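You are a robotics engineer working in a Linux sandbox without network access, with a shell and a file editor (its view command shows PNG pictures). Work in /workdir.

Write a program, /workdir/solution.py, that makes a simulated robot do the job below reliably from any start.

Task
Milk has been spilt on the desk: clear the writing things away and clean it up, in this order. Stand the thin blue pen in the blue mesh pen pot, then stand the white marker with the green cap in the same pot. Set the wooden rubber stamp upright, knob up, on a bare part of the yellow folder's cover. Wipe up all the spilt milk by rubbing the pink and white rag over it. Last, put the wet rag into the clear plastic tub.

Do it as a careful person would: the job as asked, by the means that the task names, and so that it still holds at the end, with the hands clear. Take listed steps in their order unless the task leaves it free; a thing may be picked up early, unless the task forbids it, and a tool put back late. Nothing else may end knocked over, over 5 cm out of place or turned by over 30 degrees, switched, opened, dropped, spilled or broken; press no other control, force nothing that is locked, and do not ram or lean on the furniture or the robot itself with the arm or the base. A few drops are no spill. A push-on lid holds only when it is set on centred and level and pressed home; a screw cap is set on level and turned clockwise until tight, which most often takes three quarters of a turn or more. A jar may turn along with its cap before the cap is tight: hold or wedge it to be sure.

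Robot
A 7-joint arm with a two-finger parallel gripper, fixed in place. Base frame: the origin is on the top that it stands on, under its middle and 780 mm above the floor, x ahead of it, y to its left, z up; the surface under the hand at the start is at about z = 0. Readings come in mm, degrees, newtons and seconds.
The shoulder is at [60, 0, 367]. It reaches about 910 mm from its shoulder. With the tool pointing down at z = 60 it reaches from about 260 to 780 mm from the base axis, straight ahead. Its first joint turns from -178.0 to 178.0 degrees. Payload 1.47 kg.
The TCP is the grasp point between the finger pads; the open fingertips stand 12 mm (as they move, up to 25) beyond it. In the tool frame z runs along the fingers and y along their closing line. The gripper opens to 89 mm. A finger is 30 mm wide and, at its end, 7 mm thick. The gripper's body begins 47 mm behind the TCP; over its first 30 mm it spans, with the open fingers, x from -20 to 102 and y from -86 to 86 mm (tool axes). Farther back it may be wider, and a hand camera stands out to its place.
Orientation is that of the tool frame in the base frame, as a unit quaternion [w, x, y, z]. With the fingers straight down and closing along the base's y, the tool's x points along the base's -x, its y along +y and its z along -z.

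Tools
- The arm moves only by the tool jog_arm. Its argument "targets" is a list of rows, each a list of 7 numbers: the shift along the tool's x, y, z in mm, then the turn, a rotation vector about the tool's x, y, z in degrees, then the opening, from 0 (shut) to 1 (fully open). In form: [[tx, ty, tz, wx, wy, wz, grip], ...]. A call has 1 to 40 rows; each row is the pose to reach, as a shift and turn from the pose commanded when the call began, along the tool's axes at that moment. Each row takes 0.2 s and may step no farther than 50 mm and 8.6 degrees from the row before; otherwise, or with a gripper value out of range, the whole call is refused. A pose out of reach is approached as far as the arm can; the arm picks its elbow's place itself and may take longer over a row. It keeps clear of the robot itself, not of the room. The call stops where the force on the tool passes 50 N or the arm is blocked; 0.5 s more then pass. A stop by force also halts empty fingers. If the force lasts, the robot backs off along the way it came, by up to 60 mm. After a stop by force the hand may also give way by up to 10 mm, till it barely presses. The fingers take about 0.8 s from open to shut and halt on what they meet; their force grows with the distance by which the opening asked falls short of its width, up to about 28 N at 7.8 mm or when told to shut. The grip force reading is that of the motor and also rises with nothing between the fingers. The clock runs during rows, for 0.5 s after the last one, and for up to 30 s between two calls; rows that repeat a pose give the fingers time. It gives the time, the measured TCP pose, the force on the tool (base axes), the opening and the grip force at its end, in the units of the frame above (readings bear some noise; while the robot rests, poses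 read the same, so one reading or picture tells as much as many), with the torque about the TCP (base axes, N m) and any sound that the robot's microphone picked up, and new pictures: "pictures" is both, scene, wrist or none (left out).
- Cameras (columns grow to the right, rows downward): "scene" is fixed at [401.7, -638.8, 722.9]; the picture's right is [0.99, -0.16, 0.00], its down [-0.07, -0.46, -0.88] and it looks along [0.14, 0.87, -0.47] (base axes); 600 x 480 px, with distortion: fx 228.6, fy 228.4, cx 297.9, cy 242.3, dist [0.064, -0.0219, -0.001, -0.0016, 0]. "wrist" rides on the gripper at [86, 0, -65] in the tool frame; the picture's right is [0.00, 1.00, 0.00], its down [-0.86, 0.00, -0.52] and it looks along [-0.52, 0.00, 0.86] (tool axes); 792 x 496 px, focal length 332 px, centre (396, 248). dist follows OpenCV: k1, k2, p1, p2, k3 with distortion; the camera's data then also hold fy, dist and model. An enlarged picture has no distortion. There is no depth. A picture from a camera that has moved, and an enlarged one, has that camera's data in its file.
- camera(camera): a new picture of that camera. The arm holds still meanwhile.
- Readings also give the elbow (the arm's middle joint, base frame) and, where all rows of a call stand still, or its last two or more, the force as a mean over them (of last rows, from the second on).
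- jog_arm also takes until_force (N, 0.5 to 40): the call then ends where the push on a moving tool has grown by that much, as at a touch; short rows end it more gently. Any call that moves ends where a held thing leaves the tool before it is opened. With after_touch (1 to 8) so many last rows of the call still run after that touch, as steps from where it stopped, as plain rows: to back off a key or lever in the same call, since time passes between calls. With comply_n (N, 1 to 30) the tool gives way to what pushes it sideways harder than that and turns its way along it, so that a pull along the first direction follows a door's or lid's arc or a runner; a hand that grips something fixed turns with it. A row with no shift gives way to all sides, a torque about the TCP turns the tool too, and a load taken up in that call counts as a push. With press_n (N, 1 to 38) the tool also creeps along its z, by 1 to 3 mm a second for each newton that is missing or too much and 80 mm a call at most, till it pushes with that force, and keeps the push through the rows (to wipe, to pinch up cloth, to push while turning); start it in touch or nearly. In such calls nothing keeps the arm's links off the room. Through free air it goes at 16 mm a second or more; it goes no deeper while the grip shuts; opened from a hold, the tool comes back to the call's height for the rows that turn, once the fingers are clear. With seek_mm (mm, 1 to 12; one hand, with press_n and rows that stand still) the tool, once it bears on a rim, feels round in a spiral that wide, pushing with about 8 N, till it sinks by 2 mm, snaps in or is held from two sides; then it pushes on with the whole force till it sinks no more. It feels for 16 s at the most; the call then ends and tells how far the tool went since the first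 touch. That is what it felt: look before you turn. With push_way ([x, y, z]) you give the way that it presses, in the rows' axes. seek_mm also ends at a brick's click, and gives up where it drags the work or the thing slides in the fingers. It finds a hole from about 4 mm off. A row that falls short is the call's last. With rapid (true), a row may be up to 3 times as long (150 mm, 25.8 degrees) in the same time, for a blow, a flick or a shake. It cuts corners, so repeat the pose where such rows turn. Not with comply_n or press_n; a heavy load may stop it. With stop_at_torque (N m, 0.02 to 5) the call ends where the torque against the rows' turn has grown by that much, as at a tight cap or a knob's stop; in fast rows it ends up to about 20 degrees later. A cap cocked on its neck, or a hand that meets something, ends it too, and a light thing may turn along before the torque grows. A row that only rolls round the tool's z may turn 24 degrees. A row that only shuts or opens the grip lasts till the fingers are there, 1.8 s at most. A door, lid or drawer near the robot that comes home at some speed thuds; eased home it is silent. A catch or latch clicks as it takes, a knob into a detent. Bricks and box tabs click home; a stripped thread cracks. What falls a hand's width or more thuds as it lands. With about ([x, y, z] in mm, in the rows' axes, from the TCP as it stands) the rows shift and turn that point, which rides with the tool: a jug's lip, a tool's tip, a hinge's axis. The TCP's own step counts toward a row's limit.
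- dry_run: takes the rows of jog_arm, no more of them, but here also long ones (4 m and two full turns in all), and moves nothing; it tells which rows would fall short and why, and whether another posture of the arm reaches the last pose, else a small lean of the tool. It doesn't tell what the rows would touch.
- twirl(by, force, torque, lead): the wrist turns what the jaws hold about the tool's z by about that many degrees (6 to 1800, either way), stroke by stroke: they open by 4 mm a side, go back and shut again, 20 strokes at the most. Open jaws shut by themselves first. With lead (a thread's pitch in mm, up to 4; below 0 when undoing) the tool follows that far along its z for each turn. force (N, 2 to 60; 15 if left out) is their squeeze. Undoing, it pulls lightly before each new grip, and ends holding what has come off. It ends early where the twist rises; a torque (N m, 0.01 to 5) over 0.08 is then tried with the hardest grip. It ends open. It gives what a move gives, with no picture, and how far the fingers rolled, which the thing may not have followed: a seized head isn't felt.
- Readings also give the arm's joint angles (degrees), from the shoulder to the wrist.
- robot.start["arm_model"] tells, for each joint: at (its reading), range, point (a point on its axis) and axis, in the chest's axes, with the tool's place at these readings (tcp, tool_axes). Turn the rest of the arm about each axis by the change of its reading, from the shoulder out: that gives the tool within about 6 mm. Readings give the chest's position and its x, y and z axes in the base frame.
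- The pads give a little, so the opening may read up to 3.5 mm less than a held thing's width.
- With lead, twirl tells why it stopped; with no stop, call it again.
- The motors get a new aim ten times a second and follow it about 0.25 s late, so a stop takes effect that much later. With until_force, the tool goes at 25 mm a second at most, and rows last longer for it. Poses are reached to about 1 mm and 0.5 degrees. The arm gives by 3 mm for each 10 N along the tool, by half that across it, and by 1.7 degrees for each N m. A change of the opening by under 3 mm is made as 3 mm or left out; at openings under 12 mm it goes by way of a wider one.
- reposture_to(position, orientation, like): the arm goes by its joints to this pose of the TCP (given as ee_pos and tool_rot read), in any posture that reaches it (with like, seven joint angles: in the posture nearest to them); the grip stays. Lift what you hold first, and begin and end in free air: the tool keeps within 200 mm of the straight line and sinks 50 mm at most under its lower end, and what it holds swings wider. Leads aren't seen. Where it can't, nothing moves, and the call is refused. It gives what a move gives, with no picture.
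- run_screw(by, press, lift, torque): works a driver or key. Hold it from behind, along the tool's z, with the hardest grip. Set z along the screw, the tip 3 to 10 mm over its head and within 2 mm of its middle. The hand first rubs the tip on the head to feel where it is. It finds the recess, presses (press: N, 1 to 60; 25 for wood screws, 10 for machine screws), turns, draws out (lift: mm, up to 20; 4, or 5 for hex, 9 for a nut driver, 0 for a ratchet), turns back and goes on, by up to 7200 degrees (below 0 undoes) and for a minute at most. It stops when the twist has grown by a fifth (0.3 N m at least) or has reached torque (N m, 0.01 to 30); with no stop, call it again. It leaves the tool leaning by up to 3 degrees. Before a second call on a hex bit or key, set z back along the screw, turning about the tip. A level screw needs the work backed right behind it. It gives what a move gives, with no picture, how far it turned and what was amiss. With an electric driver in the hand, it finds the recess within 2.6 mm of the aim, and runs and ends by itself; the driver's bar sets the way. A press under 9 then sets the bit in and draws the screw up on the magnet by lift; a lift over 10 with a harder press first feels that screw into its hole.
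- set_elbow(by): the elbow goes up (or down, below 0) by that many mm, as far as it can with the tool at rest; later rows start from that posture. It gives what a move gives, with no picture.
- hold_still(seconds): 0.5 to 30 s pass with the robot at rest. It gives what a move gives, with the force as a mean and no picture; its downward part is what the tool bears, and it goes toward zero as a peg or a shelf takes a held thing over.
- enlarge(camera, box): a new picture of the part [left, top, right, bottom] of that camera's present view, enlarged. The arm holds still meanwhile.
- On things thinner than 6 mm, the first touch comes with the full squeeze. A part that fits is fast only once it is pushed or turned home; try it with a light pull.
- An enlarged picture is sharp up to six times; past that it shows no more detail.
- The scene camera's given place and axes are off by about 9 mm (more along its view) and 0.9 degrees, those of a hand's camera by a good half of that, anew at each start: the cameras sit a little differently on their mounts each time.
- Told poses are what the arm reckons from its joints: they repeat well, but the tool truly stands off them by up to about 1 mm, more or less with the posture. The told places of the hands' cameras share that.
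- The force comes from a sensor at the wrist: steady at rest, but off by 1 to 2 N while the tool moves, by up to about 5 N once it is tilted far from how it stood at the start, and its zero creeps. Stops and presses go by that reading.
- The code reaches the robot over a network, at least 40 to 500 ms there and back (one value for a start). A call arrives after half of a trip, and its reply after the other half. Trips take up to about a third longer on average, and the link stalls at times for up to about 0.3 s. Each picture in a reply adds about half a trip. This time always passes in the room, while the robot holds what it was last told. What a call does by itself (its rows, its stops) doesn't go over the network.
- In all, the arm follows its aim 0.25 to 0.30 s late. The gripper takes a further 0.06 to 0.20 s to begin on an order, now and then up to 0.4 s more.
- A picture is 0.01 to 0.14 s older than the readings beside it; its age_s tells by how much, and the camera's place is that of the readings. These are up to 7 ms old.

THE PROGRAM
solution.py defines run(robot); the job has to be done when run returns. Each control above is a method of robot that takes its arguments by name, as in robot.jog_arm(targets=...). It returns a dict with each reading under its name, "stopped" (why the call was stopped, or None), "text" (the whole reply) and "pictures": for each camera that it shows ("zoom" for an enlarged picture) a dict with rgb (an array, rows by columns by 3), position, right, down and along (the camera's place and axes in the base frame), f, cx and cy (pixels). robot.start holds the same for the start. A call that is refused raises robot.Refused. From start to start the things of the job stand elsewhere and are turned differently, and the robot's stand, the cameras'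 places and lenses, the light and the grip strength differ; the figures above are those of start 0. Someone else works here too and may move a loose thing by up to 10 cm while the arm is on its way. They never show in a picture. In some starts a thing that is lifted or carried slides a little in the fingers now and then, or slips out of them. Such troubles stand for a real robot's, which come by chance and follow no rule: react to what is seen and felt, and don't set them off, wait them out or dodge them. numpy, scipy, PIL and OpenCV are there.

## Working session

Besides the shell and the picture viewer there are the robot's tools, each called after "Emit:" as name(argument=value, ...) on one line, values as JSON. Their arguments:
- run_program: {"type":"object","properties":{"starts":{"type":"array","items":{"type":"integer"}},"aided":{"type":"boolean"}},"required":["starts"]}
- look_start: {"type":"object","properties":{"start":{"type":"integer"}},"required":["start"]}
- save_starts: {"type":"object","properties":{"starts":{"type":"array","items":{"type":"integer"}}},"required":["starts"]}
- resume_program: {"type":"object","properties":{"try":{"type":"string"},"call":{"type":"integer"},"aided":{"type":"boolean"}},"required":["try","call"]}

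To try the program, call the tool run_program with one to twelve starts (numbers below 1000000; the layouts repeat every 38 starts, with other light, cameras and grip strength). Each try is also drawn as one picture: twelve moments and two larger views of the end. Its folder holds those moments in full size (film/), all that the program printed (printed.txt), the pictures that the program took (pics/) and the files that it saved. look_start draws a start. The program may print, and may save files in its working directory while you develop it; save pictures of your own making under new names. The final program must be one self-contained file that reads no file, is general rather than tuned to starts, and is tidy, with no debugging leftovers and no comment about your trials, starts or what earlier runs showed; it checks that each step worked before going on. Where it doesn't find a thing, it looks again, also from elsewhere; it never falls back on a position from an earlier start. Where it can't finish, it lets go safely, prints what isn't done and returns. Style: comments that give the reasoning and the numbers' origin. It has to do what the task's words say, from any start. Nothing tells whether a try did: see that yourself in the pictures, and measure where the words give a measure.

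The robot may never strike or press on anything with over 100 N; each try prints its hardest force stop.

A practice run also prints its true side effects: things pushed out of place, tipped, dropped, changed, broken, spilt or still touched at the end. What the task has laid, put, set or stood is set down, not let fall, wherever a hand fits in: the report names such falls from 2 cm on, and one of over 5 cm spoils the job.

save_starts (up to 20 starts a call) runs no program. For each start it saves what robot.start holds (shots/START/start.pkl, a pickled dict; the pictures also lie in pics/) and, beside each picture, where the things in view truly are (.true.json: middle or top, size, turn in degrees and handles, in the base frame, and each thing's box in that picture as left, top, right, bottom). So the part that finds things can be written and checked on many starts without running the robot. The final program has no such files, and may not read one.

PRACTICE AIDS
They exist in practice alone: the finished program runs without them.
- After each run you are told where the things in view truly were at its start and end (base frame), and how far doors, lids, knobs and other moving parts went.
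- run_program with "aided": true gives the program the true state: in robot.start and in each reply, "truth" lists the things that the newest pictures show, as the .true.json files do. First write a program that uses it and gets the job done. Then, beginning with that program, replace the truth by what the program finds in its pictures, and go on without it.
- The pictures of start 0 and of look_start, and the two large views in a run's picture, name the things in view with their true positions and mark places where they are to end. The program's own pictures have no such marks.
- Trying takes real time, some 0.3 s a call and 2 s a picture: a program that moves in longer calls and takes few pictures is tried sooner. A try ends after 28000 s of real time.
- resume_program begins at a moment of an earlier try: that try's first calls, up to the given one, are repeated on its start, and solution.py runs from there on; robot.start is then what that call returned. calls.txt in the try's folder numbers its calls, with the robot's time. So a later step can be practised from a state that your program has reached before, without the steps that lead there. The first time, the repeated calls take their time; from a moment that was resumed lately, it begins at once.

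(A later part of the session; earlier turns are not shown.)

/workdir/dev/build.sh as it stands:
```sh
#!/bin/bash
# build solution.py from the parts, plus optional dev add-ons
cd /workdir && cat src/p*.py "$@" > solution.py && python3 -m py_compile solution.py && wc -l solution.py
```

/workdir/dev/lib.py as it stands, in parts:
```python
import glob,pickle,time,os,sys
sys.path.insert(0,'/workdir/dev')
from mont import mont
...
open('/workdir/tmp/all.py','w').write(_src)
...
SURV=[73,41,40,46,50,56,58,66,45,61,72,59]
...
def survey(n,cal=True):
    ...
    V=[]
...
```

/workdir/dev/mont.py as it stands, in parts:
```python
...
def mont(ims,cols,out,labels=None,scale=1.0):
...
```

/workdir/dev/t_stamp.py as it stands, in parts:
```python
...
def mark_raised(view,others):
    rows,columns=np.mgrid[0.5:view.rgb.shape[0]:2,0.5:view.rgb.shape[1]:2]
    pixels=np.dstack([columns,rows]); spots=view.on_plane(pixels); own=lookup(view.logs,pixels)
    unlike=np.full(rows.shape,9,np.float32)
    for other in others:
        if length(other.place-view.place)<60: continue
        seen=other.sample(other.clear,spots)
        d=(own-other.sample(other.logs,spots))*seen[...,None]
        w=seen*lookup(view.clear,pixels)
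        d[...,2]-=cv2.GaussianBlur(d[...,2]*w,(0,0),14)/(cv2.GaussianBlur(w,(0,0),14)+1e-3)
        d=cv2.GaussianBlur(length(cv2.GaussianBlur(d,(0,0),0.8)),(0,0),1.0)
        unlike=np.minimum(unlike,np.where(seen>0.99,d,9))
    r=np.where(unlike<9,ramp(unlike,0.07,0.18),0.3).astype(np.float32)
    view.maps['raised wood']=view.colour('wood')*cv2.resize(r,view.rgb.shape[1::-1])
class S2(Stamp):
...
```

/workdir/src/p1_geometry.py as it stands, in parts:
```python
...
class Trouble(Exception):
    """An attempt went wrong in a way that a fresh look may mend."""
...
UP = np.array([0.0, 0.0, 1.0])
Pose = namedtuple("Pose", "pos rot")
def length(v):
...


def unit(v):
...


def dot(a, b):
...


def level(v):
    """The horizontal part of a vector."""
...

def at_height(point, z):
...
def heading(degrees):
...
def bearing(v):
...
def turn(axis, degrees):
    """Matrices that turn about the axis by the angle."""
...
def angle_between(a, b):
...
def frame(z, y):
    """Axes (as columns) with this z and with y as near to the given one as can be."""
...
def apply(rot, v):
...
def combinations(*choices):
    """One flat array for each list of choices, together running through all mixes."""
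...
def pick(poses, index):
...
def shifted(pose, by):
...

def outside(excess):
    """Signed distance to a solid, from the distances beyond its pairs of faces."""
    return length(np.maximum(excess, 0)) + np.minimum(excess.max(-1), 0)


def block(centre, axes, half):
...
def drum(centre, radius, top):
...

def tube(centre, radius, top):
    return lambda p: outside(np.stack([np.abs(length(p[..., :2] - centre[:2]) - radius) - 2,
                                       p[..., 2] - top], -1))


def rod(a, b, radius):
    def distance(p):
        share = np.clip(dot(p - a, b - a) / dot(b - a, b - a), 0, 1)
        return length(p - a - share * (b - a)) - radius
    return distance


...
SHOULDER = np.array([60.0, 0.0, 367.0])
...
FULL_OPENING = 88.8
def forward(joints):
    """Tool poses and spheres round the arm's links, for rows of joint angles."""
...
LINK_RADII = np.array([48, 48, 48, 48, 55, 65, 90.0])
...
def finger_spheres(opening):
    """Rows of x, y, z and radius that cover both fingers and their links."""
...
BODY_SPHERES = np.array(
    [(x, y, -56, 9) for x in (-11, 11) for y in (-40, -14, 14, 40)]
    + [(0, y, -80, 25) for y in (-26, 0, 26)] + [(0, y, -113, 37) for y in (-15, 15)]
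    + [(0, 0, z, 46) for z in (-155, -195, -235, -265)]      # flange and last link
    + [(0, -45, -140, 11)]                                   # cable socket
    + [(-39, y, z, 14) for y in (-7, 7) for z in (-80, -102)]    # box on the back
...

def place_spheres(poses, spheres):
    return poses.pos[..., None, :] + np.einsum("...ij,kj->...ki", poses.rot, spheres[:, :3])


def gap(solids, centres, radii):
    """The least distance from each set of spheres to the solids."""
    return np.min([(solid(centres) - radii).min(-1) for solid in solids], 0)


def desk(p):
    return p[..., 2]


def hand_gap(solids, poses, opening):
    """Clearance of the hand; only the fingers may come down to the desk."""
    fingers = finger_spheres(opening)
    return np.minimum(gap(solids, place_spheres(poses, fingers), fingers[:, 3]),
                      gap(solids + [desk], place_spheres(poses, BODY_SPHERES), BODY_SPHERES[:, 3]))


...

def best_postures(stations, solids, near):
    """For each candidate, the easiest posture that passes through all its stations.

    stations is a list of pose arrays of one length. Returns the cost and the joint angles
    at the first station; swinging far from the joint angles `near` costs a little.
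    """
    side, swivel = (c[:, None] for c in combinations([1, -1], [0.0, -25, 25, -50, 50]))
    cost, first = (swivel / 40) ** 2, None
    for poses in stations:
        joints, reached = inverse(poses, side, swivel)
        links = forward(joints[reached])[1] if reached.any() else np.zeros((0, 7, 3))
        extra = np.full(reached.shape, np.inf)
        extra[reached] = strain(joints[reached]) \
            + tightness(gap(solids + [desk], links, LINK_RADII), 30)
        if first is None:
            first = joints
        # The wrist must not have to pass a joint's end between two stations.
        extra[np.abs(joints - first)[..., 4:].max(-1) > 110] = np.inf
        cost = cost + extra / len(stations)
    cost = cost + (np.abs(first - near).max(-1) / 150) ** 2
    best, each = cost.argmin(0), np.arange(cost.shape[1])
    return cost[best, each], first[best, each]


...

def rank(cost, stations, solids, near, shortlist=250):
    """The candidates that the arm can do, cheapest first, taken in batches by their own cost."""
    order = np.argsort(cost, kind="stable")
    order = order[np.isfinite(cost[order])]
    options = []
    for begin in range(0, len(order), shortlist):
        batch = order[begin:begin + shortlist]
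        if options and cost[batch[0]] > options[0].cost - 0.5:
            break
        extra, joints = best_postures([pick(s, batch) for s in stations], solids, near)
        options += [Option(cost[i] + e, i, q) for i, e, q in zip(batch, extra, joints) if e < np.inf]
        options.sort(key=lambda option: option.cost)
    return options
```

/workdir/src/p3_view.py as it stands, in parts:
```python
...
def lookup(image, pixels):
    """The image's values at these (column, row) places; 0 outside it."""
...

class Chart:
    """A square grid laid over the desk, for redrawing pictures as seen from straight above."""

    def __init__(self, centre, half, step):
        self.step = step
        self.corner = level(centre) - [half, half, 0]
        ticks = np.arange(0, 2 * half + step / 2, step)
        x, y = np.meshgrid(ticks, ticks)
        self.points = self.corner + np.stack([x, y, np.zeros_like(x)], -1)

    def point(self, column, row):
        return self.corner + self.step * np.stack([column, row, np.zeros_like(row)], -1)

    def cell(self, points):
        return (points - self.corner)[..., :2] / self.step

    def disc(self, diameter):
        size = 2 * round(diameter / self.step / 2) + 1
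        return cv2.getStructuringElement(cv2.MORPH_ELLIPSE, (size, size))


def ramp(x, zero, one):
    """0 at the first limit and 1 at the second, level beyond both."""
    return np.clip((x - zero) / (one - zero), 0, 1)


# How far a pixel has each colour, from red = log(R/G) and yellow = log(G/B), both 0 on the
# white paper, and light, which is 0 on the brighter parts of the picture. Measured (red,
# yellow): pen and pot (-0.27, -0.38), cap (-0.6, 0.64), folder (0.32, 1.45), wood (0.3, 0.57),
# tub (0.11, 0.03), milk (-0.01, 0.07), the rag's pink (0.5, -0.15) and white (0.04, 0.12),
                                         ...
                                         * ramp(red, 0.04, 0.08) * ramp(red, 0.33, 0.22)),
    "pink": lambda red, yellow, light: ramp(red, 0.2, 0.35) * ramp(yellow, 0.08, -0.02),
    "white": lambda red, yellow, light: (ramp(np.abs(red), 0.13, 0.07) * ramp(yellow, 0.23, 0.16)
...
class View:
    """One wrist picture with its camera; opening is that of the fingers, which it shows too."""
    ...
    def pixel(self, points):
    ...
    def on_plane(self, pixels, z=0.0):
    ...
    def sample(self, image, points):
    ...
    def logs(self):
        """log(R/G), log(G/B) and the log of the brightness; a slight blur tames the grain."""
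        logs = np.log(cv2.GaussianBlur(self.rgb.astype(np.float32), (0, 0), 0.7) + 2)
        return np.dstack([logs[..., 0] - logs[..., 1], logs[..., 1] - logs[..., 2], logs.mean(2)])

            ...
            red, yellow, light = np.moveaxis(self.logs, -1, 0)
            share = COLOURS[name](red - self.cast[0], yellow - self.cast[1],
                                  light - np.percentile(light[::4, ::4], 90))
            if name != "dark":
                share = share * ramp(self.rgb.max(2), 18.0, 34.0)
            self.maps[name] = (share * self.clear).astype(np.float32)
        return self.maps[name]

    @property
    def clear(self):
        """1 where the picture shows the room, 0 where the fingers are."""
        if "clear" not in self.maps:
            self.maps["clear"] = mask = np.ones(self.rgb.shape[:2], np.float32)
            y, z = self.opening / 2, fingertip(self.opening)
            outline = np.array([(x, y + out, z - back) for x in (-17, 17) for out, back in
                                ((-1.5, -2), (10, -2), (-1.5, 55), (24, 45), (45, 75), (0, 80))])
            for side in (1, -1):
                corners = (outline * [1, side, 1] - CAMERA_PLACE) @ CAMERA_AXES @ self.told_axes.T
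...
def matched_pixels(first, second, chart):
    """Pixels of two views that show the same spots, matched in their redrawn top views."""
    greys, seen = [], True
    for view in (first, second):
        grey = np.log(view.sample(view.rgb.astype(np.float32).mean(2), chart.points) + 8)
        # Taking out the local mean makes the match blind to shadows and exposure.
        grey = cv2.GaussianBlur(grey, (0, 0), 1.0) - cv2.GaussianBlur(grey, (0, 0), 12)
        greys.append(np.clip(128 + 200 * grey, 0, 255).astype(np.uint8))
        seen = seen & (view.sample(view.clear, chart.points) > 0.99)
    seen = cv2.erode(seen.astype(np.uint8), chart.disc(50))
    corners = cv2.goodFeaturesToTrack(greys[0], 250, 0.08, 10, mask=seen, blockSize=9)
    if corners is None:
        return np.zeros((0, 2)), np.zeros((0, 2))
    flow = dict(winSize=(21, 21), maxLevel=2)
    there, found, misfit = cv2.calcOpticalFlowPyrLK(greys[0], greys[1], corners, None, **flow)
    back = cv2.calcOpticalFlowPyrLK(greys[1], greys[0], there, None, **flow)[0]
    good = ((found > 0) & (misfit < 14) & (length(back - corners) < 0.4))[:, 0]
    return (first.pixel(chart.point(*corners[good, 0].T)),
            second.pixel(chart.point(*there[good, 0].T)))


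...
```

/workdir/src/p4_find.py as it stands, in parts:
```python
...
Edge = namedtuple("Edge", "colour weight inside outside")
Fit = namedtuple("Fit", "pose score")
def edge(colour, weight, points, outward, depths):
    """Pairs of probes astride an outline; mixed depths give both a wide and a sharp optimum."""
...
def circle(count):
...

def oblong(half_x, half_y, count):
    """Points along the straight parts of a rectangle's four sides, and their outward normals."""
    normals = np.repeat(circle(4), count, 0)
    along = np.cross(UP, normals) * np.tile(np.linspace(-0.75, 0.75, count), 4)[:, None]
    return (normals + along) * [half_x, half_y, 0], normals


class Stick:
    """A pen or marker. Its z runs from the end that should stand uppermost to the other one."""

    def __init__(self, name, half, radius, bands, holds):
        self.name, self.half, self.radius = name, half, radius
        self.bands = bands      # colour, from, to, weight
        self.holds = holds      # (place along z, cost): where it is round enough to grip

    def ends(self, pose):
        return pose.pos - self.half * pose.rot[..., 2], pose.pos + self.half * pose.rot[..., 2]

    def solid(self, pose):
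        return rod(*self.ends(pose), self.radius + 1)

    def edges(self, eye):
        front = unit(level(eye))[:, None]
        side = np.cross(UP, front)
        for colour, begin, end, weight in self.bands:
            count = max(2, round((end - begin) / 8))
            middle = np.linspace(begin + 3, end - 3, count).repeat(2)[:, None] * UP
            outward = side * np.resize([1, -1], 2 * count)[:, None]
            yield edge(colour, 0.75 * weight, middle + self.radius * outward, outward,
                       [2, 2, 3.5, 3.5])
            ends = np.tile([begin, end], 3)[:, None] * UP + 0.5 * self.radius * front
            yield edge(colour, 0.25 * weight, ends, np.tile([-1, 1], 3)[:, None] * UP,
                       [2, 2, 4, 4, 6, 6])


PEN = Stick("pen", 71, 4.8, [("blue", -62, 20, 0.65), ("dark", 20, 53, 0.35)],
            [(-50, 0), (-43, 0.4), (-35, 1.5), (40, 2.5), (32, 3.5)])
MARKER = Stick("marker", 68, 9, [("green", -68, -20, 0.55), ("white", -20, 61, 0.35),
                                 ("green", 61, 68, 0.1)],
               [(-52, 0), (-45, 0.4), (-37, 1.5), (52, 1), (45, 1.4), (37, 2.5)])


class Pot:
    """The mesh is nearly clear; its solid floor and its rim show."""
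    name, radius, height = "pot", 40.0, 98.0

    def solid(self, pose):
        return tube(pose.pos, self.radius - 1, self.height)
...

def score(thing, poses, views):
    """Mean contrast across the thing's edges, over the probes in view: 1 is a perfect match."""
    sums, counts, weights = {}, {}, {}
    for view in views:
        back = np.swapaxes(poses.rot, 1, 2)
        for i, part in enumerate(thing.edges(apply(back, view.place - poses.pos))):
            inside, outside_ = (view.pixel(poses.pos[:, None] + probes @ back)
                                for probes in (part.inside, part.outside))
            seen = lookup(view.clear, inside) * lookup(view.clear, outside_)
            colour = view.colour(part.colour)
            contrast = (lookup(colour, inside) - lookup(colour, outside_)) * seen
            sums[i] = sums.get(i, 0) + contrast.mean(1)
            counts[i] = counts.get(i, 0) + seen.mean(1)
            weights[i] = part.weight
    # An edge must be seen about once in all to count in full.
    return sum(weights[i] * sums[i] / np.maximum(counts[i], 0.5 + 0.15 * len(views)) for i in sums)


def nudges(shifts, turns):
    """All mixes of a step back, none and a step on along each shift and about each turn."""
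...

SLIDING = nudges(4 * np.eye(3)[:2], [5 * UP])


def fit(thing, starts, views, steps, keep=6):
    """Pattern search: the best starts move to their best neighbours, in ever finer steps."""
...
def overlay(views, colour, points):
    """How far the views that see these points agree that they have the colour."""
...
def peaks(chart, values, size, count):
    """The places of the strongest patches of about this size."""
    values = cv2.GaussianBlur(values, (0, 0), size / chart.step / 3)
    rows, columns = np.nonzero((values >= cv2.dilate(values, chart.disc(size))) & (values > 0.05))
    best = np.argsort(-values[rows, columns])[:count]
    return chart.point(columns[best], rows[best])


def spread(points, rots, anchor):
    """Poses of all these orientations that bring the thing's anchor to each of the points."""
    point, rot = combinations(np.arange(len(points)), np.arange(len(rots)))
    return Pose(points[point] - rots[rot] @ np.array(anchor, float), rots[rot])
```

```bash
cd /workdir && df -h . | tail -1 && python3 - <<'E'
s=open('src/p1_geometry.py').read()
s=s.replace('''def outside(excess):''','''def compose(a, b):
    return Pose(a.pos + apply(a.rot, b.pos), a.rot @ b.rot)


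def invert(pose):
    back = np.swapaxes(pose.rot, -1, -2)
    return Pose(-apply(back, pose.pos), back)


def between(a, b, shares):
    """Poses on the straight way from a to b, turning about one axis."""
    spin = Rotation.from_matrix(a.rot.T @ b.rot).as_rotvec()
    return Pose(a.pos + np.outer(shares, b.pos - a.pos),
                a.rot @ Rotation.from_rotvec(np.outer(shares, spin)).as_matrix())


def outside(excess):''')
a=s.index('def tube('); b=s.index('def rod(')
s=s[:a]+'''def wall(outline, top):
    """A thin upright wall along the line where the function `outline` is zero."""
    return lambda p: outside(np.stack([np.abs(outline(p)) - 2, p[..., 2] - top], -1))


'''+s[b:]
s=s.replace('''def best_postures(stations, solids, near):''','''def best_postures(stations, solids, near, swing):''')
s=s.replace('''swinging far from the joint angles `near` costs a little.''','''a joint that must turn by `swing` from the angles `near` costs 1.''')
s=s.replace('''.max(-1) / 150) ** 2''','''.max(-1) / swing) ** 2''')
s=s.replace('''def rank(cost, stations, solids, near, shortlist=250):''','''def rank(cost, stations, solids, near, swing=170, shortlist=250):''')
s=s.replace('''for s in stations], solids, near)''','''for s in stations], solids, near, swing)''')
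s=s.replace('''def place_spheres(poses, spheres):
    return poses.pos[..., None, :] + np.einsum("...ij,kj->...ki", poses.rot, spheres[:, :3])


def gap(solids, centres, radii):
    """The least distance from each set of spheres to the solids."""
    return np.min([(solid(centres) - radii).min(-1) for solid in solids], 0)
''','''def gap(solids, centres, radii):
    """The least distance from each set of spheres to the solids."""
    return np.min([(solid(centres) - radii).min(-1) for solid in solids], 0)


def gap_at(solids, poses, spheres):
    """The same for spheres that ride with each of the poses."""
    centres = poses.pos[..., None, :] + spheres[:, :3] @ np.swapaxes(poses.rot, -1, -2)
    return gap(solids, centres, spheres[:, 3])
''')
s=s.replace('''    fingers = finger_spheres(opening)
    return np.minimum(gap(solids, place_spheres(poses, fingers), fingers[:, 3]),
                      gap(solids + [desk], place_spheres(poses, BODY_SPHERES), BODY_SPHERES[:, 3]))
''','''    return np.minimum(gap_at(solids, poses, finger_spheres(opening)),
                      gap_at(solids + [desk], poses, BODY_SPHERES))
''')
open('src/p1_geometry.py','w').write(s)
E
cat > src/p2_arm.py <<'E'


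# ----------------------------------------------------------------------------------
# Moving the arm
# ----------------------------------------------------------------------------------

# The robot's own stand, measured in wrist pictures: a raised plate on a round foot,
# the arm's column, and a pole behind it.
STAND = [block(np.array([0.0, 53.0, 82.0]), np.eye(3), np.array([135.0, 176.0, 16.0])),
         drum(np.zeros(3), 115, 70), drum(SHOULDER, 64, 112), drum(SHOULDER, 55, 300),
         drum(np.array([-104.0, 179.0]), 35, 1200)]
NO_LOAD = np.zeros((0, 4))
GIVE = 0.3      # mm for each newton, as stated for the arm


class Arm:
    """The robot's tools, spoken to in base-frame poses and in millimetres of opening."""

    def __init__(self, robot):
        self.robot = robot
        self.reply = robot.start
        self.opening = FULL_OPENING      # as last asked
        self.load = NO_LOAD              # spheres round the held thing, in tool axes

    @property
    def pose(self):
        w, x, y, z = self.reply["tool_rot"]
        return Pose(np.array(self.reply["ee_pos"], float),
                    Rotation.from_quat([x, y, z, w]).as_matrix())

    @property
    def joints(self):
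        return np.array(self.reply["joint angles"], float)

    @property
    def width(self):
        return self.reply["gripper_width"]

    def waypoints(self, path, step, step_angle=7.0):
        """Poses along straight lines from here through the path, at most a step apart."""
        legs = []
        for a, b in zip([self.pose, *path], path):
            angle = math.degrees(Rotation.from_matrix(a.rot.T @ b.rot).magnitude())
            count = max(1, math.ceil(max(length(b.pos - a.pos) / step, angle / step_angle)))
            legs.append(between(a, b, np.arange(1, count + 1) / count))
        return Pose(*map(np.concatenate, zip(*legs)))

    def rows(self, origin, poses):
        local = compose(invert(origin), poses)
        return np.column_stack([local.pos, Rotation.from_matrix(local.rot).as_rotvec(degrees=True),
                                np.full(len(local.pos), self.opening / FULL_OPENING)]).tolist()

    def follow(self, *path, speed=170, **options):
        """Moves through the poses; tells whether nothing stopped it. A row lasts 0.2 s."""
        origin, poses = self.pose, self.waypoints(path, 0.2 * speed)
        for begin in range(0, len(poses.pos), 40):
            part = pick(poses, slice(begin, begin + 40))
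            self.reply = self.robot.jog_arm(targets=self.rows(origin, part), **options)
            if self.reply["stopped"]:
                return False
            origin = pick(part, -1)
        return True

    def go(self, *path, **options):
        """Like follow, where any stop is unexpected."""
        if not self.follow(*path, **options):
            raise Trouble("the arm was stopped: " + self.reply["stopped"])

    def can_follow(self, *path):
        rows = self.rows(self.pose, self.waypoints(path, 80, 20))
        return "would fall short" not in self.robot.dry_run(targets=rows)

    def touch_down(self, pose, beyond):
        """Sinks to the pose, or a little beyond, until the tool or its load bears on something.

        The last millimetres go at 5 mm/s, since a stop takes effect 0.25 s late. Then the tool
        rises again by as much as it has been bent. Returns how far above the pose it ends.
        """
        free = self.rest()[2]
        if self.follow(shifted(pose, 4 * UP), speed=25, until_force=5):
            self.follow(shifted(pose, -beyond * UP), speed=5, until_force=3.5)
        push = self.rest()[2] - free
        if push > 2:
            self.follow(shifted(self.pose, GIVE * (push - 0.5) * UP))
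        return self.pose.pos[2] - pose.pos[2]

    def set_jaws(self, opening):
        self.opening = min(opening, FULL_OPENING)
        self.reply = self.robot.jog_arm(targets=[[0] * 6 + [self.opening / FULL_OPENING]])

    def rest(self, seconds=0.5):
        """Waits, and gives the mean force on the tool."""
        self.reply = self.robot.hold_still(seconds=seconds)
        return np.array(self.reply["ft_force"], float)

    def clearance(self, poses, solids):
        """The least distance of the hand and its load from the solids and the desk."""
        spheres = np.vstack([finger_spheres(self.width), BODY_SPHERES, self.load])
        return gap_at(solids + [desk], poses, spheres).min()

    def way_gap(self, postures, solids):
        """The least clearance of arm, hand and load as the joints go through the postures."""
        poses, links = forward(np.vstack([np.linspace(a, b, 16)
                                          for a, b in zip(postures, postures[1:])]))
        return min(self.clearance(poses, solids), gap(solids + [desk], links, LINK_RADII).min())

    def travel(self, goal, solids):
        """Goes to a posture by the joints, with the shoulder raised on the way where need be.

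        Tells whether there was a way.
        """
        start, raised = self.joints, np.array([0, -1, 0, 0, 0, 0, 0])
        ways = [[start, goal]]
        for lift in (8, 16, 26, 38):
            ways += [[start, start + share * (goal - start) + lift * raised, goal]
                     for share in (0.5, 0.25, 0.75)]
            ways += [[start, start + lift * raised, goal + lift * raised, goal]]
        enough = min(30, self.way_gap([start, start], solids), self.way_gap([goal, goal], solids))
        best, best_gap = None, min(enough, 4) - 2
        for way in ways:
            clearance = self.way_gap(way, solids)
            if clearance > best_gap + (0 if best is None else 4):
                best, best_gap = way, clearance
            if best_gap > enough - 4:
                break
        return best is not None and all(map(self.take_posture, best[1:]))

    def take_posture(self, joints):
        """One reposture_to call; False where the robot refuses it."""
        pose = pick(forward([joints])[0], 0)
        x, y, z, w = Rotation.from_matrix(pose.rot).as_quat().tolist()
        try:
            self.reply = self.robot.reposture_to(position=pose.pos.tolist(),
                                                 orientation=[w, x, y, z], like=joints.tolist())
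        except self.robot.Refused:
            return False
        if self.reply["stopped"]:
            raise Trouble("the arm was stopped: " + self.reply["stopped"])
        return True

    def carry(self, goal, joints, solids):
        """Takes the load to a pose along straight lines, which keep it over the desk.

        It goes no higher than it must to pass everything by 18 mm. Where the wrist can't follow
        such lines, it goes by the joints. Tells whether there was a way.
        """
        start = self.pose
        enough = min(18, self.clearance(start, solids), self.clearance(goal, solids)) - 2
        for height in max(start.pos[2], goal.pos[2]) + np.arange(0, 160, 25):
            path = [Pose(at_height(end.pos, height), end.rot) for end in (start, goal)] + [goal]
            if self.clearance(self.waypoints(path, 12), solids) >= enough:
                if not self.can_follow(*path):
                    break
                self.go(*path)
                return True
        return self.travel(joints, solids)
E
python3 - <<'E'
s=open('/workdir/src/p4_find.py').read()
a=s.index('class Stick:'); b=s.index('def score(')
s=s[:a]+'''class Stick:
    """A pen or marker. Its z runs from the end that should stand uppermost to the other one."""
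    sure = 0.55                          # the least score that is taken for a sighting
    slants = np.arange(40, 101, 10)      # angles between the fingers and the lower end

    def __init__(self, name, half, radius, bands, holds):
        self.name, self.half, self.radius = name, half, radius
        self.bands = bands      # colour, from, to, weight
        self.holds = holds      # place along z, and its cost: near an end, for the pot is deep
        self.spheres = np.array([(0, 0, z, radius)
                                 for z in np.linspace(radius - half, half - radius, 15)])

    def ends(self, pose):
        """Both ends, the lower one first."""
        reach = self.half * pose.rot[:, 2] * math.copysign(1, pose.rot[2, 2])
        return pose.pos - reach, pose.pos + reach

    def solid(self, pose):
        return rod(*self.ends(pose), self.radius + 1)

    def edges(self, eye):
        front = unit(level(eye))[:, None]
        side = np.cross(UP, front)
        for colour, begin, end, weight in self.bands:
            count = max(2, round((end - begin) / 8))
            middle = np.linspace(begin + 3, end - 3, count).repeat(2)[:, None] * UP
            outward = side * np.resize([1, -1], 2 * count)[:, None]
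            yield edge(colour, 0.75 * weight, middle + self.radius * outward, outward,
                       [2, 2, 3.5, 3.5])
            ends = np.tile([begin, end], 3)[:, None] * UP + 0.8 * self.radius * front
            yield edge(colour, 0.25 * weight, ends, np.tile([-1, 1], 3)[:, None] * UP,
                       [1.5, 1.5, 3, 3, 6, 6])


class Pot:
    """The mesh is nearly clear; its solid floor and its rim show."""
    name, sure = "pot", 0.42
    radius, height, floor = 40.0, 98.0, 2.0

    def solid(self, pose):
        return wall(lambda p: length(level(p - pose.pos)) - self.radius + 1, self.height)

    def edges(self, eye):
        outward = circle(24)
        yield edge("blue", 0.4, self.radius * outward + self.floor * UP, outward, [3, 6, 12])
        rim = (self.radius - 1) * outward + (self.height - 2) * UP
        yield Edge("blue", 0.6, rim, rim + np.resize([4, 6, -5], 24)[:, None] * outward)


class Tub:
    """Its long side is its x. The floor shows best; the rim where no wall lies behind it."""
    name, sure = "tub", 0.38
    half, height = np.array([80.0, 55.0]), 60.0

    def beyond_rim(self, pose, points):
        return outside(np.abs((points - pose.pos) @ pose.rot[:, :2]) - self.half)

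    def solid(self, pose):
        return wall(lambda p: self.beyond_rim(pose, p) + 2, self.height)

    def edges(self, eye):
        floor, outward = oblong(*(self.half - 6), 8)
        yield edge("lilac", 0.6, floor, outward, [3, 6, 12, 20])
        rim = oblong(*self.half, 8)[0] + self.height * UP
        facing = dot(eye[:, None] - rim, outward - 0.1 * UP) > 0
        yield edge("lilac", 0.4, np.where(facing, floor, rim), outward, [2, 4, 8])


class Folder:
    """The yellow cover, on a sloping stack. Its x is its long side; x and y lead off the robot."""
    name, sure = "folder", 0.4
    half = np.array([175.0, 124.5])

    def solid(self, pose):
        # The blue folders under it stand out by up to 50 mm toward the robot.
        return block(pose.pos + pose.rot @ [3, -25, -28], pose.rot, np.array([182, 150, 30]))

    def edges(self, eye):
        yield edge("yellow", 1.0, *oblong(*self.half, 15), [2, 5, 12])


class Stamp:
    """Its origin is the middle of its sole, its x the sole's long side. It is held by its knob."""
    name, sure = "stamp", 0.42
    half, knob, radius = np.array([31.0, 16.0, 10.5]), 61.0, 15.5
    holds, slants = [(knob, 0)], np.arange(0, 71, 10)
    spheres = np.array([(0, 0, knob, radius)] + [(x, y, 10, 10) for x in (-22, 0, 22) for y in (-7, 7)])

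    def solid(self, pose):
        body = block(pose.pos + self.half[2] * pose.rot[:, 2], pose.rot, self.half)
        handle = rod(pose.pos, pose.pos + self.knob * pose.rot[:, 2], self.radius + 1)
        return lambda p: np.minimum(body(p), handle(p))

    def edges(self, eye):
        towards = unit(eye - self.knob * UP)
        outward = circle(20) @ np.swapaxes(frame(towards, np.cross(towards, UP + 1e-3)), 1, 2)
        yield edge("raised wood", 0.4, self.knob * UP + self.radius * outward, outward, [2, 4, 7])
        # The block's outline is made of two of the four edges that run along each axis.
        axes, signs, shares = combinations(range(3), [1, -1], [-0.7, 0, 0.7])
        along = np.eye(3)[axes]
        outward = signs[:, None] * unit(np.cross(along, eye[:, None]))
        rim = (np.sign(outward) + shares[:, None] * along + UP) * self.half
        yield edge("wood", 0.3, rim, outward, [2, 4])
        core = np.vstack([self.knob * UP + 10 * circle(8), np.outer([25, 35, 45, 53, 61, 70], UP),
                          np.stack(combinations([-24, -10, 10, 24], [-9, 9], 16), -1)])
        yield Edge("raised wood", 0.3, core, None)


PEN = Stick("pen", 71, 4.8, [("blue", -62, 20, 0.65), ("dark", 20, 53, 0.35)],
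            [(-52, 0), (-45, 0.4), (-36, 1.5), (42, 2.5), (34, 3.5)])
MARKER = Stick("marker", 68, 9, [("green", -68, -20, 0.55), ("white", -20, 61, 0.35),
                                 ("green", 61, 68, 0.1)],
               [(-52, 0), (-45, 0.4), (-37, 1.5), (52, 1), (45, 1.4), (37, 2.5)])
POT, TUB, FOLDER, STAMP = Pot(), Tub(), Folder(), Stamp()


'''+s[b:]
s=s.replace('''            inside, outside_ = (view.pixel(poses.pos[:, None] + probes @ back)
                                for probes in (part.inside, part.outside))
            seen = lookup(view.clear, inside) * lookup(view.clear, outside_)
            colour = view.colour(part.colour)
            contrast = (lookup(colour, inside) - lookup(colour, outside_)) * seen
            sums[i] = sums.get(i, 0) + contrast.mean(1)
''','''            contrast, seen = 0, 1
            for sign, probes in ((1, part.inside), (-1, part.outside)):
                if probes is not None:
                    pixels = view.pixel(poses.pos[:, None] + probes @ back)
                    contrast = contrast + sign * lookup(view.colour(part.colour), pixels)
                    seen = seen * lookup(view.clear, pixels)
            sums[i] = sums.get(i, 0) + (contrast * seen).mean(1)
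''')
s=s.replace('''    # An edge must be seen about once in all to count in full.
    return sum(weights[i] * sums[i] / np.maximum(counts[i], 0.5 + 0.15 * len(views)) for i in sums)''','''    # What few of the views show, or only in part, doesn't count in full.
    return sum(weights[i] * sums[i] / np.maximum(counts[i], 0.4 + 0.25 * len(views)) for i in sums)''')
s=s.replace('''SLIDING = nudges(4 * np.eye(3)[:2], [5 * UP])
''','''SLIDING = nudges(4 * np.eye(3)[:2], [5 * UP])
FLOATING = nudges(4 * np.eye(3), 3 * np.eye(3))
''')
s=s.replace('''def spread(points, rots, anchor):''','''def patches(mask):
    """The connected parts of a mask, largest first."""
    labels, count = ndimage.label(mask)
    return [labels == i + 1 for i in np.argsort(-np.bincount(labels.ravel())[1:])[:min(count, 12)]]


def spread(points, rots, anchor=(0, 0, 0)):''')
open('/workdir/src/p4_find.py','w').write(s)

s=open('/workdir/src/p3_view.py').read()
s=s.replace('''    @property
    def clear(self):''','''    def mark_raised_wood(self, others):
        """Adds the colour "raised wood": wood where no other view shows the same on the desk.

        The cloth's orange has the stamp's colour, but it lies flat and so looks alike from all sides.
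        """
        rows, columns = np.mgrid[0.5:self.rgb.shape[0]:2, 0.5:self.rgb.shape[1]:2]
        pixels = np.dstack([columns, rows])
        spots, own, clear = self.on_plane(pixels), lookup(self.logs, pixels), lookup(self.clear, pixels)
        unlike = np.full(rows.shape, np.inf, np.float32)
        for other in others:
            if length(other.place - self.place) > 60:
                both = clear * other.sample(other.clear, spots)
                change = (own - other.sample(other.logs, spots)) * both[..., None]
                # Exposure and the arm's soft shadow change the brightness of wide areas.
                change[..., 2] -= blur(change[..., 2], 14) / (blur(both, 14) + 1e-3)
                change = blur(length(blur(change, 0.8)), 1.0)
                unlike = np.minimum(unlike, np.where(both > 0.99, change, np.inf))
        raised = np.where(np.isinf(unlike), 0.3, ramp(unlike, 0.07, 0.18)).astype(np.float32)
        self.maps["raised wood"] = self.colour("wood") * cv2.resize(raised, self.rgb.shape[1::-1])

    @property
    def clear(self):''')
s=s.replace('''class Chart:''','''def blur(image, sigma):
    return cv2.GaussianBlur(image, (0, 0), sigma)


class Chart:''')
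s=s.replace("cv2.GaussianBlur(self.rgb.astype(np.float32), (0, 0), 0.7)","blur(self.rgb.astype(np.float32), 0.7)")
s=s.replace("cv2.GaussianBlur(grey, (0, 0), 1.0) - cv2.GaussianBlur(grey, (0, 0), 12)","blur(grey, 1.0) - blur(grey, 12)")
s=s.replace('''ramp(red, 0.2, 0.35) * ramp(yellow, 0.08, -0.02),''','''(ramp(red, 0.2, 0.35) * ramp(yellow, 0.08, -0.02)
                                        * ramp(light, -1.3, -0.9)),''')
s=s.replace('''        return cv2.getStructuringElement(cv2.MORPH_ELLIPSE, (size, size))
''','''        return cv2.getStructuringElement(cv2.MORPH_ELLIPSE, (size, size))

    def grown(self, mask, by):
        """The mask with its outline moved outward by so many mm; inward, if below 0."""
        change = cv2.dilate if by > 0 else cv2.erode
        return change(mask.astype(np.uint8), self.disc(2 * abs(by))) > 0

    def depth(self, mask):
        """How far each cell lies inside the mask."""
        return ndimage.distance_transform_edt(mask) * self.step
''')
open('/workdir/src/p3_view.py','w').write(s)
s=open('/workdir/src/p4_find.py').read()
s=s.replace("cv2.GaussianBlur(values, (0, 0), size / chart.step / 3)","blur(values, size / chart.step / 3)")
open('/workdir/src/p4_find.py','w').write(s)
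E
cat > src/p5_scene.py <<'E'


# ----------------------------------------------------------------------------------
# What is known of the desk
# ----------------------------------------------------------------------------------

def folder_outline(views):
    """A rough, level pose of the folder, from its yellow area; None unless most of it shows."""
    chart = Chart(np.array([400.0, 0.0, 0.0]), 900, 5.0)
    yellow = overlay(views, "yellow", chart.points + 25 * UP) > 0.5      # its mean height
    # The strips beside the paper are thin; closing the gaps joins them to the rest.
    for patch in patches(chart.grown(chart.grown(yellow, 25), -25))[:1]:
        cells = np.argwhere(patch)[:, ::-1].astype(np.float32)
        middle, sides, angle = cv2.minAreaRect(cells)
        if np.all(np.abs(np.sort(sides)[::-1] * chart.step / 2 - FOLDER.half) < 30):
            centre = chart.point(*np.array(middle)) + 25 * UP
            along = heading(angle if sides[0] > sides[1] else angle + 90)
            return Pose(centre, turn(UP, bearing(along * np.sign(along @ centre))))
    return None


def colour_cast(views, folder):
    """The (red, yellow) of the white paper on the folder, where it isn't overexposed."""
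    points = apply(folder.rot, np.stack(combinations(*[range(-110, 111, 6)] * 2, 0), -1)) + folder.pos
    samples = []
    for view in views:
        logs = view.sample(view.logs, points)[view.sample(view.clear, points) > 0.99]
        samples.append(logs[(length(logs[:, :2]) < 0.25) & (logs[:, 2] > 4) & (logs[:, 2] < 5.45)])
    samples = np.vstack(samples)
    return np.median(samples[:, :2], 0) if len(samples) > 30 else np.zeros(2)


class Scene:
    """The latest pose of each rigid thing, and the areas that paper, rag and milk cover."""

    def __init__(self, folder):
        self.poses = {FOLDER: folder}
        self.room = Pose(level(folder.pos), turn(UP, bearing(folder.rot[:, 0])))
        self.chart = Chart(self.in_room(-80, -200), 560, 2.5)
        self.survey = []
        self.bare = self.rag = self.milk = None
        # Behind the folders stand a computer and a screen, 300 mm high. On the robot's side
        # of them lie plugs and leads up to 62 mm high, on the other side a keyboard.
        self.fixtures = STAND + [
            block(self.in_room(-100, 400), self.room.rot, np.array([700, 305, 330])),
            block(self.in_room(-440, -10), self.room.rot, np.array([255, 150, 62])),
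            block(self.in_room(290, 50), self.room.rot, np.array([105, 75, 32]))]
        local = (self.chart.points - self.room.pos) @ self.room.rot
        self.in_range = (np.abs(local[..., :2] - [-100, -210]) < [460, 340]).all(-1) \
            & (gap(self.fixtures, self.chart.points[..., None, :] + 20 * UP, 0) > 0)

    def in_room(self, x, y, z=0.0):
        """A point given from the folder's middle, along its long side and across."""
        return self.room.pos + self.room.rot @ [x, y, z]

    def solids(self, *without):
        return self.fixtures + [thing.solid(pose) for thing, pose in self.poses.items()
                                if thing not in without]

    def on_cover(self, points):
        """The points, moved up or down into the plane of the folder's cover."""
        folder = self.poses[FOLDER]
        return points - UP * dot(points - folder.pos, folder.rot[:, 2]) / folder.rot[2, 2]

    def inside_cover(self, points):
        folder = self.poses[FOLDER]
        return -outside(np.abs((self.on_cover(points) - folder.pos) @ folder.rot[:, :2]) - FOLDER.half)

    def bare_room(self, points):
        """How far the points lie from the paper and from the cover's edge."""
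        return lookup(self.bare, self.chart.cell(points))

    # Finding. One view tells only how a thing has slid about; several tell its height too.

    def update(self, views, things):
        """Looks for the things in these views, and returns those that were seen."""
        seen = []
        for thing in things:
            best = max(self.fits(thing, views), key=lambda each: each.score, default=None)
            if best is not None and best.score > thing.sure:
                self.poses[thing] = best.pose
                seen.append(thing)
        return seen

    def seeds(self, thing, views, colour, height, size, count):
        """Likely places of a coloured part. Between surveys, things move by 100 mm at most."""
        allowed = self.in_range
        if thing in self.poses and views is not self.survey:
            allowed = allowed & (length(level(self.chart.points - self.poses[thing].pos)) < 180)
        values = np.zeros(allowed.shape, np.float32)
        values[allowed] = overlay(views, colour, self.chart.points[allowed] + height * UP)
        return peaks(self.chart, values, size, count) + height * UP

    def fits(self, thing, views):
        """The best fit for each way in which the thing may rest."""
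        starts = [Pose(*(part[None] for part in self.poses[thing]))] if thing in self.poses else []
        if thing is POT:
            starts.append(spread(self.seeds(POT, views, "blue", 0, 70, 5), np.eye(3)[None]))
        elif thing is TUB:
            starts.append(spread(self.seeds(TUB, views, "lilac", 0, 110, 4), yaws(15, 180)))
        elif thing is STAMP:
            starts += self.stamp_starts(views)
        elif thing is not FOLDER:
            colour, begin, end, _ = thing.bands[0]
            starts.append(spread(self.seeds(thing, views, colour, thing.radius, 20, 25),
                                 yaws(15) @ turn([0, 1, 0], 90.0), (begin + end) / 2 * UP))
        fits = [fit(thing, poses, views, SLIDING) for poses in starts if len(poses.pos)]
        if len(views) > 1 and isinstance(thing, Stick):
            # More freedom always fits a little better, so it has to earn its place.
            fits += [Fit(each.pose, each.score - 0.06) for each in self.propped_fits(thing, views)]
        return fits

    def stamp_starts(self, views):
        """Upright or on its side, on the desk or on the cover."""
        for view in views:
            view.mark_raised_wood(self.survey)
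        folder, starts = self.poses[FOLDER], []
        lying = yaws(15) @ turn([1, 0, 0], 90.0)
        for rots, height in ((yaws(30, 180), STAMP.knob), (lying, STAMP.radius)):
            knobs = self.seeds(STAMP, views, "raised wood", height, 28, 12)
            starts.append(spread(knobs[self.inside_cover(knobs) < 0], rots, STAMP.knob * UP))
            knobs = self.seeds(STAMP, views, "raised wood", height + folder.pos[2], 28, 12)
            knobs = self.on_cover(knobs[self.inside_cover(knobs) > 0]) + height * UP
            starts.append(spread(knobs, folder.rot @ rots, STAMP.knob * UP))
        return starts

    def propped_fits(self, stick, views):
        """Fits for a stick that stands in the pot, or lies on top of something."""
        colour, begin, end, _ = stick.bands[0]
        points = np.vstack([self.seeds(stick, views, colour, z, 20, 10) for z in (20, 40)])
        pitches = turn([0, 1, 0], np.array([70.0, 90.0, 110.0]))
        starts = [spread(points, (yaws(15)[:, None] @ pitches).reshape(-1, 3, 3), (begin + end) / 2 * UP)]
        if POT in self.poses:
            foot, rim, sign = combinations(range(37), range(24), [1, -1])
            feet = self.poses[POT].pos + np.vstack([[0, 0, 0], 16 * circle(12), 31 * circle(24)])[foot]
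            upward = unit(self.poses[POT].pos + (37 - stick.radius) * circle(24)[rim]
                          + (POT.height - 4) * UP - feet)
            starts.append(Pose(feet + 4 * UP + stick.half * upward,
                               frame(sign[:, None] * upward, np.array([0, 1.0, 0]))))
        return [fit(stick, poses, views, FLOATING, 2) for poses in starts if len(poses.pos)]

    def map_cover(self, views):
        """Fits the cover's slope, and maps how much bare room there is round each spot of it."""
        rough = folder_outline(views) or self.poses[FOLDER]
        starts = spread(rough.pos[None], rough.rot @ turn([1, 0, 0], np.arange(-9.0, 10, 3)))
        found = fit(FOLDER, starts, views, FLOATING, 1)
        if found.score < FOLDER.sure:
            raise Trouble("the yellow folder can't be made out")
        self.poses[FOLDER] = found.pose
        points = self.on_cover(self.chart.points)
        paper = self.chart.grown(self.chart.grown(overlay(views, "white", points) > 0.4, -12), 12)
        self.bare = self.chart.depth((self.inside_cover(points) > 0) & ~paper).astype(np.float32)
E
python3 - <<'E'
s=open('/workdir/src/p4_find.py').read()
s=s.replace('''def oblong(''','''def yaws(step, span=360):
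    return turn(UP, np.arange(0.0, span, step))


def oblong(''')
open('/workdir/src/p4_find.py','w').write(s)
E
cat > dev/t_find.py <<'E'
import sys; sys.path.insert(0,'dev')
from lib import *
NAMES={PEN:('pen',2,0,360),MARKER:('marker pen',2,180,360),POT:('pen pot',0,0,1),TUB:('clear tub',0,90,180),STAMP:('rubber stamp',0,0,180)}
for n in SURV:
    T,V=survey(n); t0=time.time(); c0=V[0].cast; V=V[1:]
    o=View(dict(rgb=V[0].rgb,f=V[0].focal,cx=V[0].middle[0],cy=V[0].middle[1],position=V[0].told_place,right=V[0].told_axes[:,0],down=V[0].told_axes[:,1],along=V[0].told_axes[:,2]),88.8)
    r=folder_outline([o]); f=T['yellow folder']
    print(n,'rough',None if r is None else ((r.pos-f['centre']).round(),round(bearing(r.rot[:,0])-f['yaw'],1)),end=' ')
    r=r or folder_outline(V); print('cast',colour_cast(V,r)-c0,end=' ')
    S=Scene(r); S.survey=V; S.map_cover(V); p=S.poses[FOLDER]
    print('folder',p.pos-f['centre'],'tilt %.1f'%angle_between(p.rot[:,2],UP),'bare %.0f'%S.bare.max(),'%.1fs'%(time.time()-t0))
    for th in (POT,TUB,PEN,MARKER,STAMP):
        t0=time.time(); F=S.fits(th,V); b=max(F,key=lambda f:f.score); S.poses[th]=b.pose; nm,ax,off,mod=NAMES[th]
        print('   ',th.name,[round(float(f.score),2) for f in F],'e%.1f'%length(level(b.pose.pos-T[nm]['centre'])),'a%.0f'%((bearing(b.pose.rot[:,ax])-T[nm]['yaw']-off+mod/2)%mod-mod/2),'%.1fs'%(time.time()-t0),end='')
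    print()
E
python3 dev/t_find.py
```

```text
/dev/vda        252G  1.8G   80G   3% /
73 rough (array([ 0., 11.,  0.]), np.float64(0.0)) cast [ 0.01 -0.01] folder [-2.06 -3.18 11.48] tilt 3.2 bare 75 1.6s
    pot [0.7] e1.4 a0 0.2s    tub [0.61] e1.4 a-1 0.3s    pen [0.87, 0.82, 0.17] e3.0 a-1 1.9s    marker [0.83, 0.78, 0.02] e0.7 a-0 2.3s    stamp [0.6, 0.23, 0.38, 0.31] e2.0 a-6 1.3s
41 rough None cast [-0.    0.01] folder [-2.38 -1.84 13.  ] tilt 3.0 bare 75 1.1s
    pot [0.68] e0.4 a-0 0.1s    tub [0.62] e2.9 a1 0.2s    pen [0.8, 0.53, 0.29] e1.6 a-0 1.2s    marker [0.91, 0.86, 0.05] e1.4 a0 1.5s    stamp [0.64, 0.47] e3.4 a-4 0.6s
40 rough (array([5., 4., 0.]), np.float64(-0.1)) cast [-0. -0.] folder [-2.45 -2.49 15.  ] tilt 3.0 bare 74 1.1s
    pot [0.71] e0.4 a0 0.3s    tub [0.6] e1.8 a-0 0.3s    pen [0.85, 0.8, 0.12] e1.0 a0 1.7s    marker [0.86, 0.8, -0.01] e1.6 a0 2.3s    stamp [0.62, 0.22, 0.4] e4.0 a2 1.3s
46 rough (array([12., 21.,  0.]), np.float64(0.3)) cast [ 0. -0.] folder [-2.73 -2.16  8.  ] tilt 4.3 bare 73 1.3s
    pot [0.7] e0.6 a0 0.2s    tub [0.61] e1.0 a-0 0.3s    pen [0.84, 0.37, 0.15] e0.9 a-1 1.7s    marker [0.87, 0.82, 0.02] e1.9 a-0 2.4s    stamp [0.65, 0.21, 0.39] e3.6 a-2 1.3s
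50 rough None cast [ 0. -0.] folder [-2.73  0.63  5.52] tilt 4.4 bare 72 1.3s
    pot [0.7] e1.1 a-0 0.2s    tub [0.62] e1.4 a-0 0.2s    pen [0.84, 0.82, 0.2] e1.7 a0 1.4s    marker [0.88, 0.83, 0.03] e1.2 a-1 1.8s    stamp [0.48, 0.25, 0.37, 0.26] e2.2 a4 1.1s
56 rough (array([ 6., 32.,  0.]), np.float64(-0.6)) cast [-0.  0.] folder [-3.35  0.05  7.  ] tilt 4.2 bare 73 1.2s
    pot [0.67] e1.0 a0 0.2s    tub [0.58] e2.5 a2 0.3s    pen [0.81, 0.77, 0.17] e0.9 a-1 1.7s    marker [0.85, 0.8, -0.0] e2.0 a-1 2.3s    stamp [0.58, 0.14, 0.33, 0.21] e3.3 a-3 1.4s
58 rough (array([-4.,  5.,  0.]), np.float64(-0.4)) cast [ 0.01 -0.01] folder [-2.97 -1.87  6.52] tilt 5.7 bare 72 1.2s
    pot [0.71] e0.3 a-0 0.2s    tub [0.63] e0.8 a1 0.3s    pen [0.9, 0.77, 0.14] e0.8 a-0 1.6s    marker [0.71, 0.66, 0.01] e0.4 a0 2.1s    stamp [0.45, 0.23, 0.31, 0.19] e1.2 a-15 1.2s
66 rough None cast [0. 0.] folder [-1.94 -1.45  4.  ] tilt 5.3 bare 73 1.2s
    pot [0.68] e1.1 a0 0.2s    tub [0.66] e1.4 a-2 0.3s    pen [0.81, 0.77, 0.12] e0.5 a0 1.7s    marker [0.85, 0.8, 0.02] e0.5 a-1 2.5s    stamp [0.63, 0.26, 0.36, 0.23] e0.5 a1 1.3s
45 rough None cast [-0. -0.] folder [-6.01 -0.8   7.52] tilt 6.3 bare 72 0.9s
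    pot [0.7] e1.7 a0 0.2s    tub [0.62] e1.0 a-1 0.2s    pen [0.77, 0.4, 0.12] e0.7 a-0 1.1s    marker [0.85, 0.81, 0.02] e2.7 a-1 1.6s    stamp [0.62, 0.27, 0.48, 0.26] e3.7 a0 0.8s
61 rough None cast [0. 0.] folder [-1.8   1.25  3.  ] tilt 5.6 bare 73 1.2s
    pot [0.72] e0.7 a-0 0.2s    tub [0.63] e2.1 a0 0.3s    pen [0.86, 0.39, 0.24] e0.5 a-0 1.5s    marker [0.87, 0.82, 0.05] e1.7 a0 1.8s    stamp [0.65, 0.43] e0.7 a7 0.8s
72 rough None cast [0. 0.] folder [ 0.67 -7.25 16.48] tilt 2.9 bare 75 1.2s
    pot [0.71] e0.9 a-0 0.2s    tub [0.63] e2.5 a1 0.3s    pen [0.43, 0.8, 0.11] e2.0 a0 1.5s    marker [0.83, 0.8, -0.0] e0.9 a-0 1.8s    stamp [0.42, 0.44] e512.5 a9 0.8s
59 rough (array([-0.,  7.,  0.]), np.float64(-0.5)) cast [0. 0.] folder [-2.04 -3.11  6.52] tilt 5.2 bare 73 1.2s
    pot [0.71] e0.9 a0 0.2s    tub [0.63] e1.6 a-0 0.3s    pen [0.86, 0.81, 0.09] e2.2 a-0 1.7s    marker [0.84, 0.78, -0.03] e0.8 a-0 2.2s    stamp [0.65, 0.23, 0.36, 0.28] e1.8 a3 1.4s
```

```bash
cd /workdir
cat > dev/t_dbg.py <<'E'
import sys; sys.path.insert(0,'dev')
from lib import *
ims=[]
for n in (41,50,66,45,61,72):
    T,V=survey(n); v=V[1]; im=v.rgb[...,::-1].copy(); im[v.clear<.5]//=2; im[v.clear<.5,2]+=60; ims.append(im)
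mont(ims,3,'tmp/a.png',[41,50,66,45,61,72],scale=.62)
# folder size on its true plane
for n in SURV[:6]:
    T,V=survey(n); f=T['yellow folder']; R=turn(UP,f['yaw'])@turn([1,0,0],6.); c=np.array(f['centre'])+2*UP
    t=np.arange(-200,200,.5); out=[]
    for v in V[1:]:
        def ends(P):
            y=v.sample(v.colour('yellow'),c+P@R.T); k=v.sample(v.clear,c+P@R.T); i=np.nonzero(y>.5)[0]
            if len(i)<3: return (None,None)
            return tuple(float(t[j]) if k[min(max(j+d,0),len(t)-1)]>.99 else None for j,d in((i[0],-6),(i[-1],6)))
        out.append((ends(np.c_[t,0*t+105,0*t]),ends(np.c_[0*t+110,t,0*t])))
    print(n,out[:3])
E
python3 dev/t_dbg.py
```

```text
73 [((-174.5, 176.0), (-121.5, 127.0)), ((None, 174.0), (-122.0, 126.0)), ((None, None), (None, None))]
41 [((None, 175.5), (-121.5, 127.0)), ((None, None), (-121.0, None)), ((-176.0, None), (-123.0, None))]
40 [((-176.5, 179.0), (-120.5, 128.0)), ((None, 173.0), (-120.5, 129.0)), ((None, None), (None, None))]
46 [((-174.5, 178.0), (-121.5, 126.0)), ((None, 175.0), (-122.5, 126.5)), ((None, None), (None, None))]
50 [((None, 175.5), (-121.0, 126.0)), ((None, None), (None, None)), ((None, None), (None, None))]
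56 [((-174.0, 180.0), (-119.0, 129.5)), ((None, 176.0), (-120.0, 128.0)), ((None, None), (None, None))]
```

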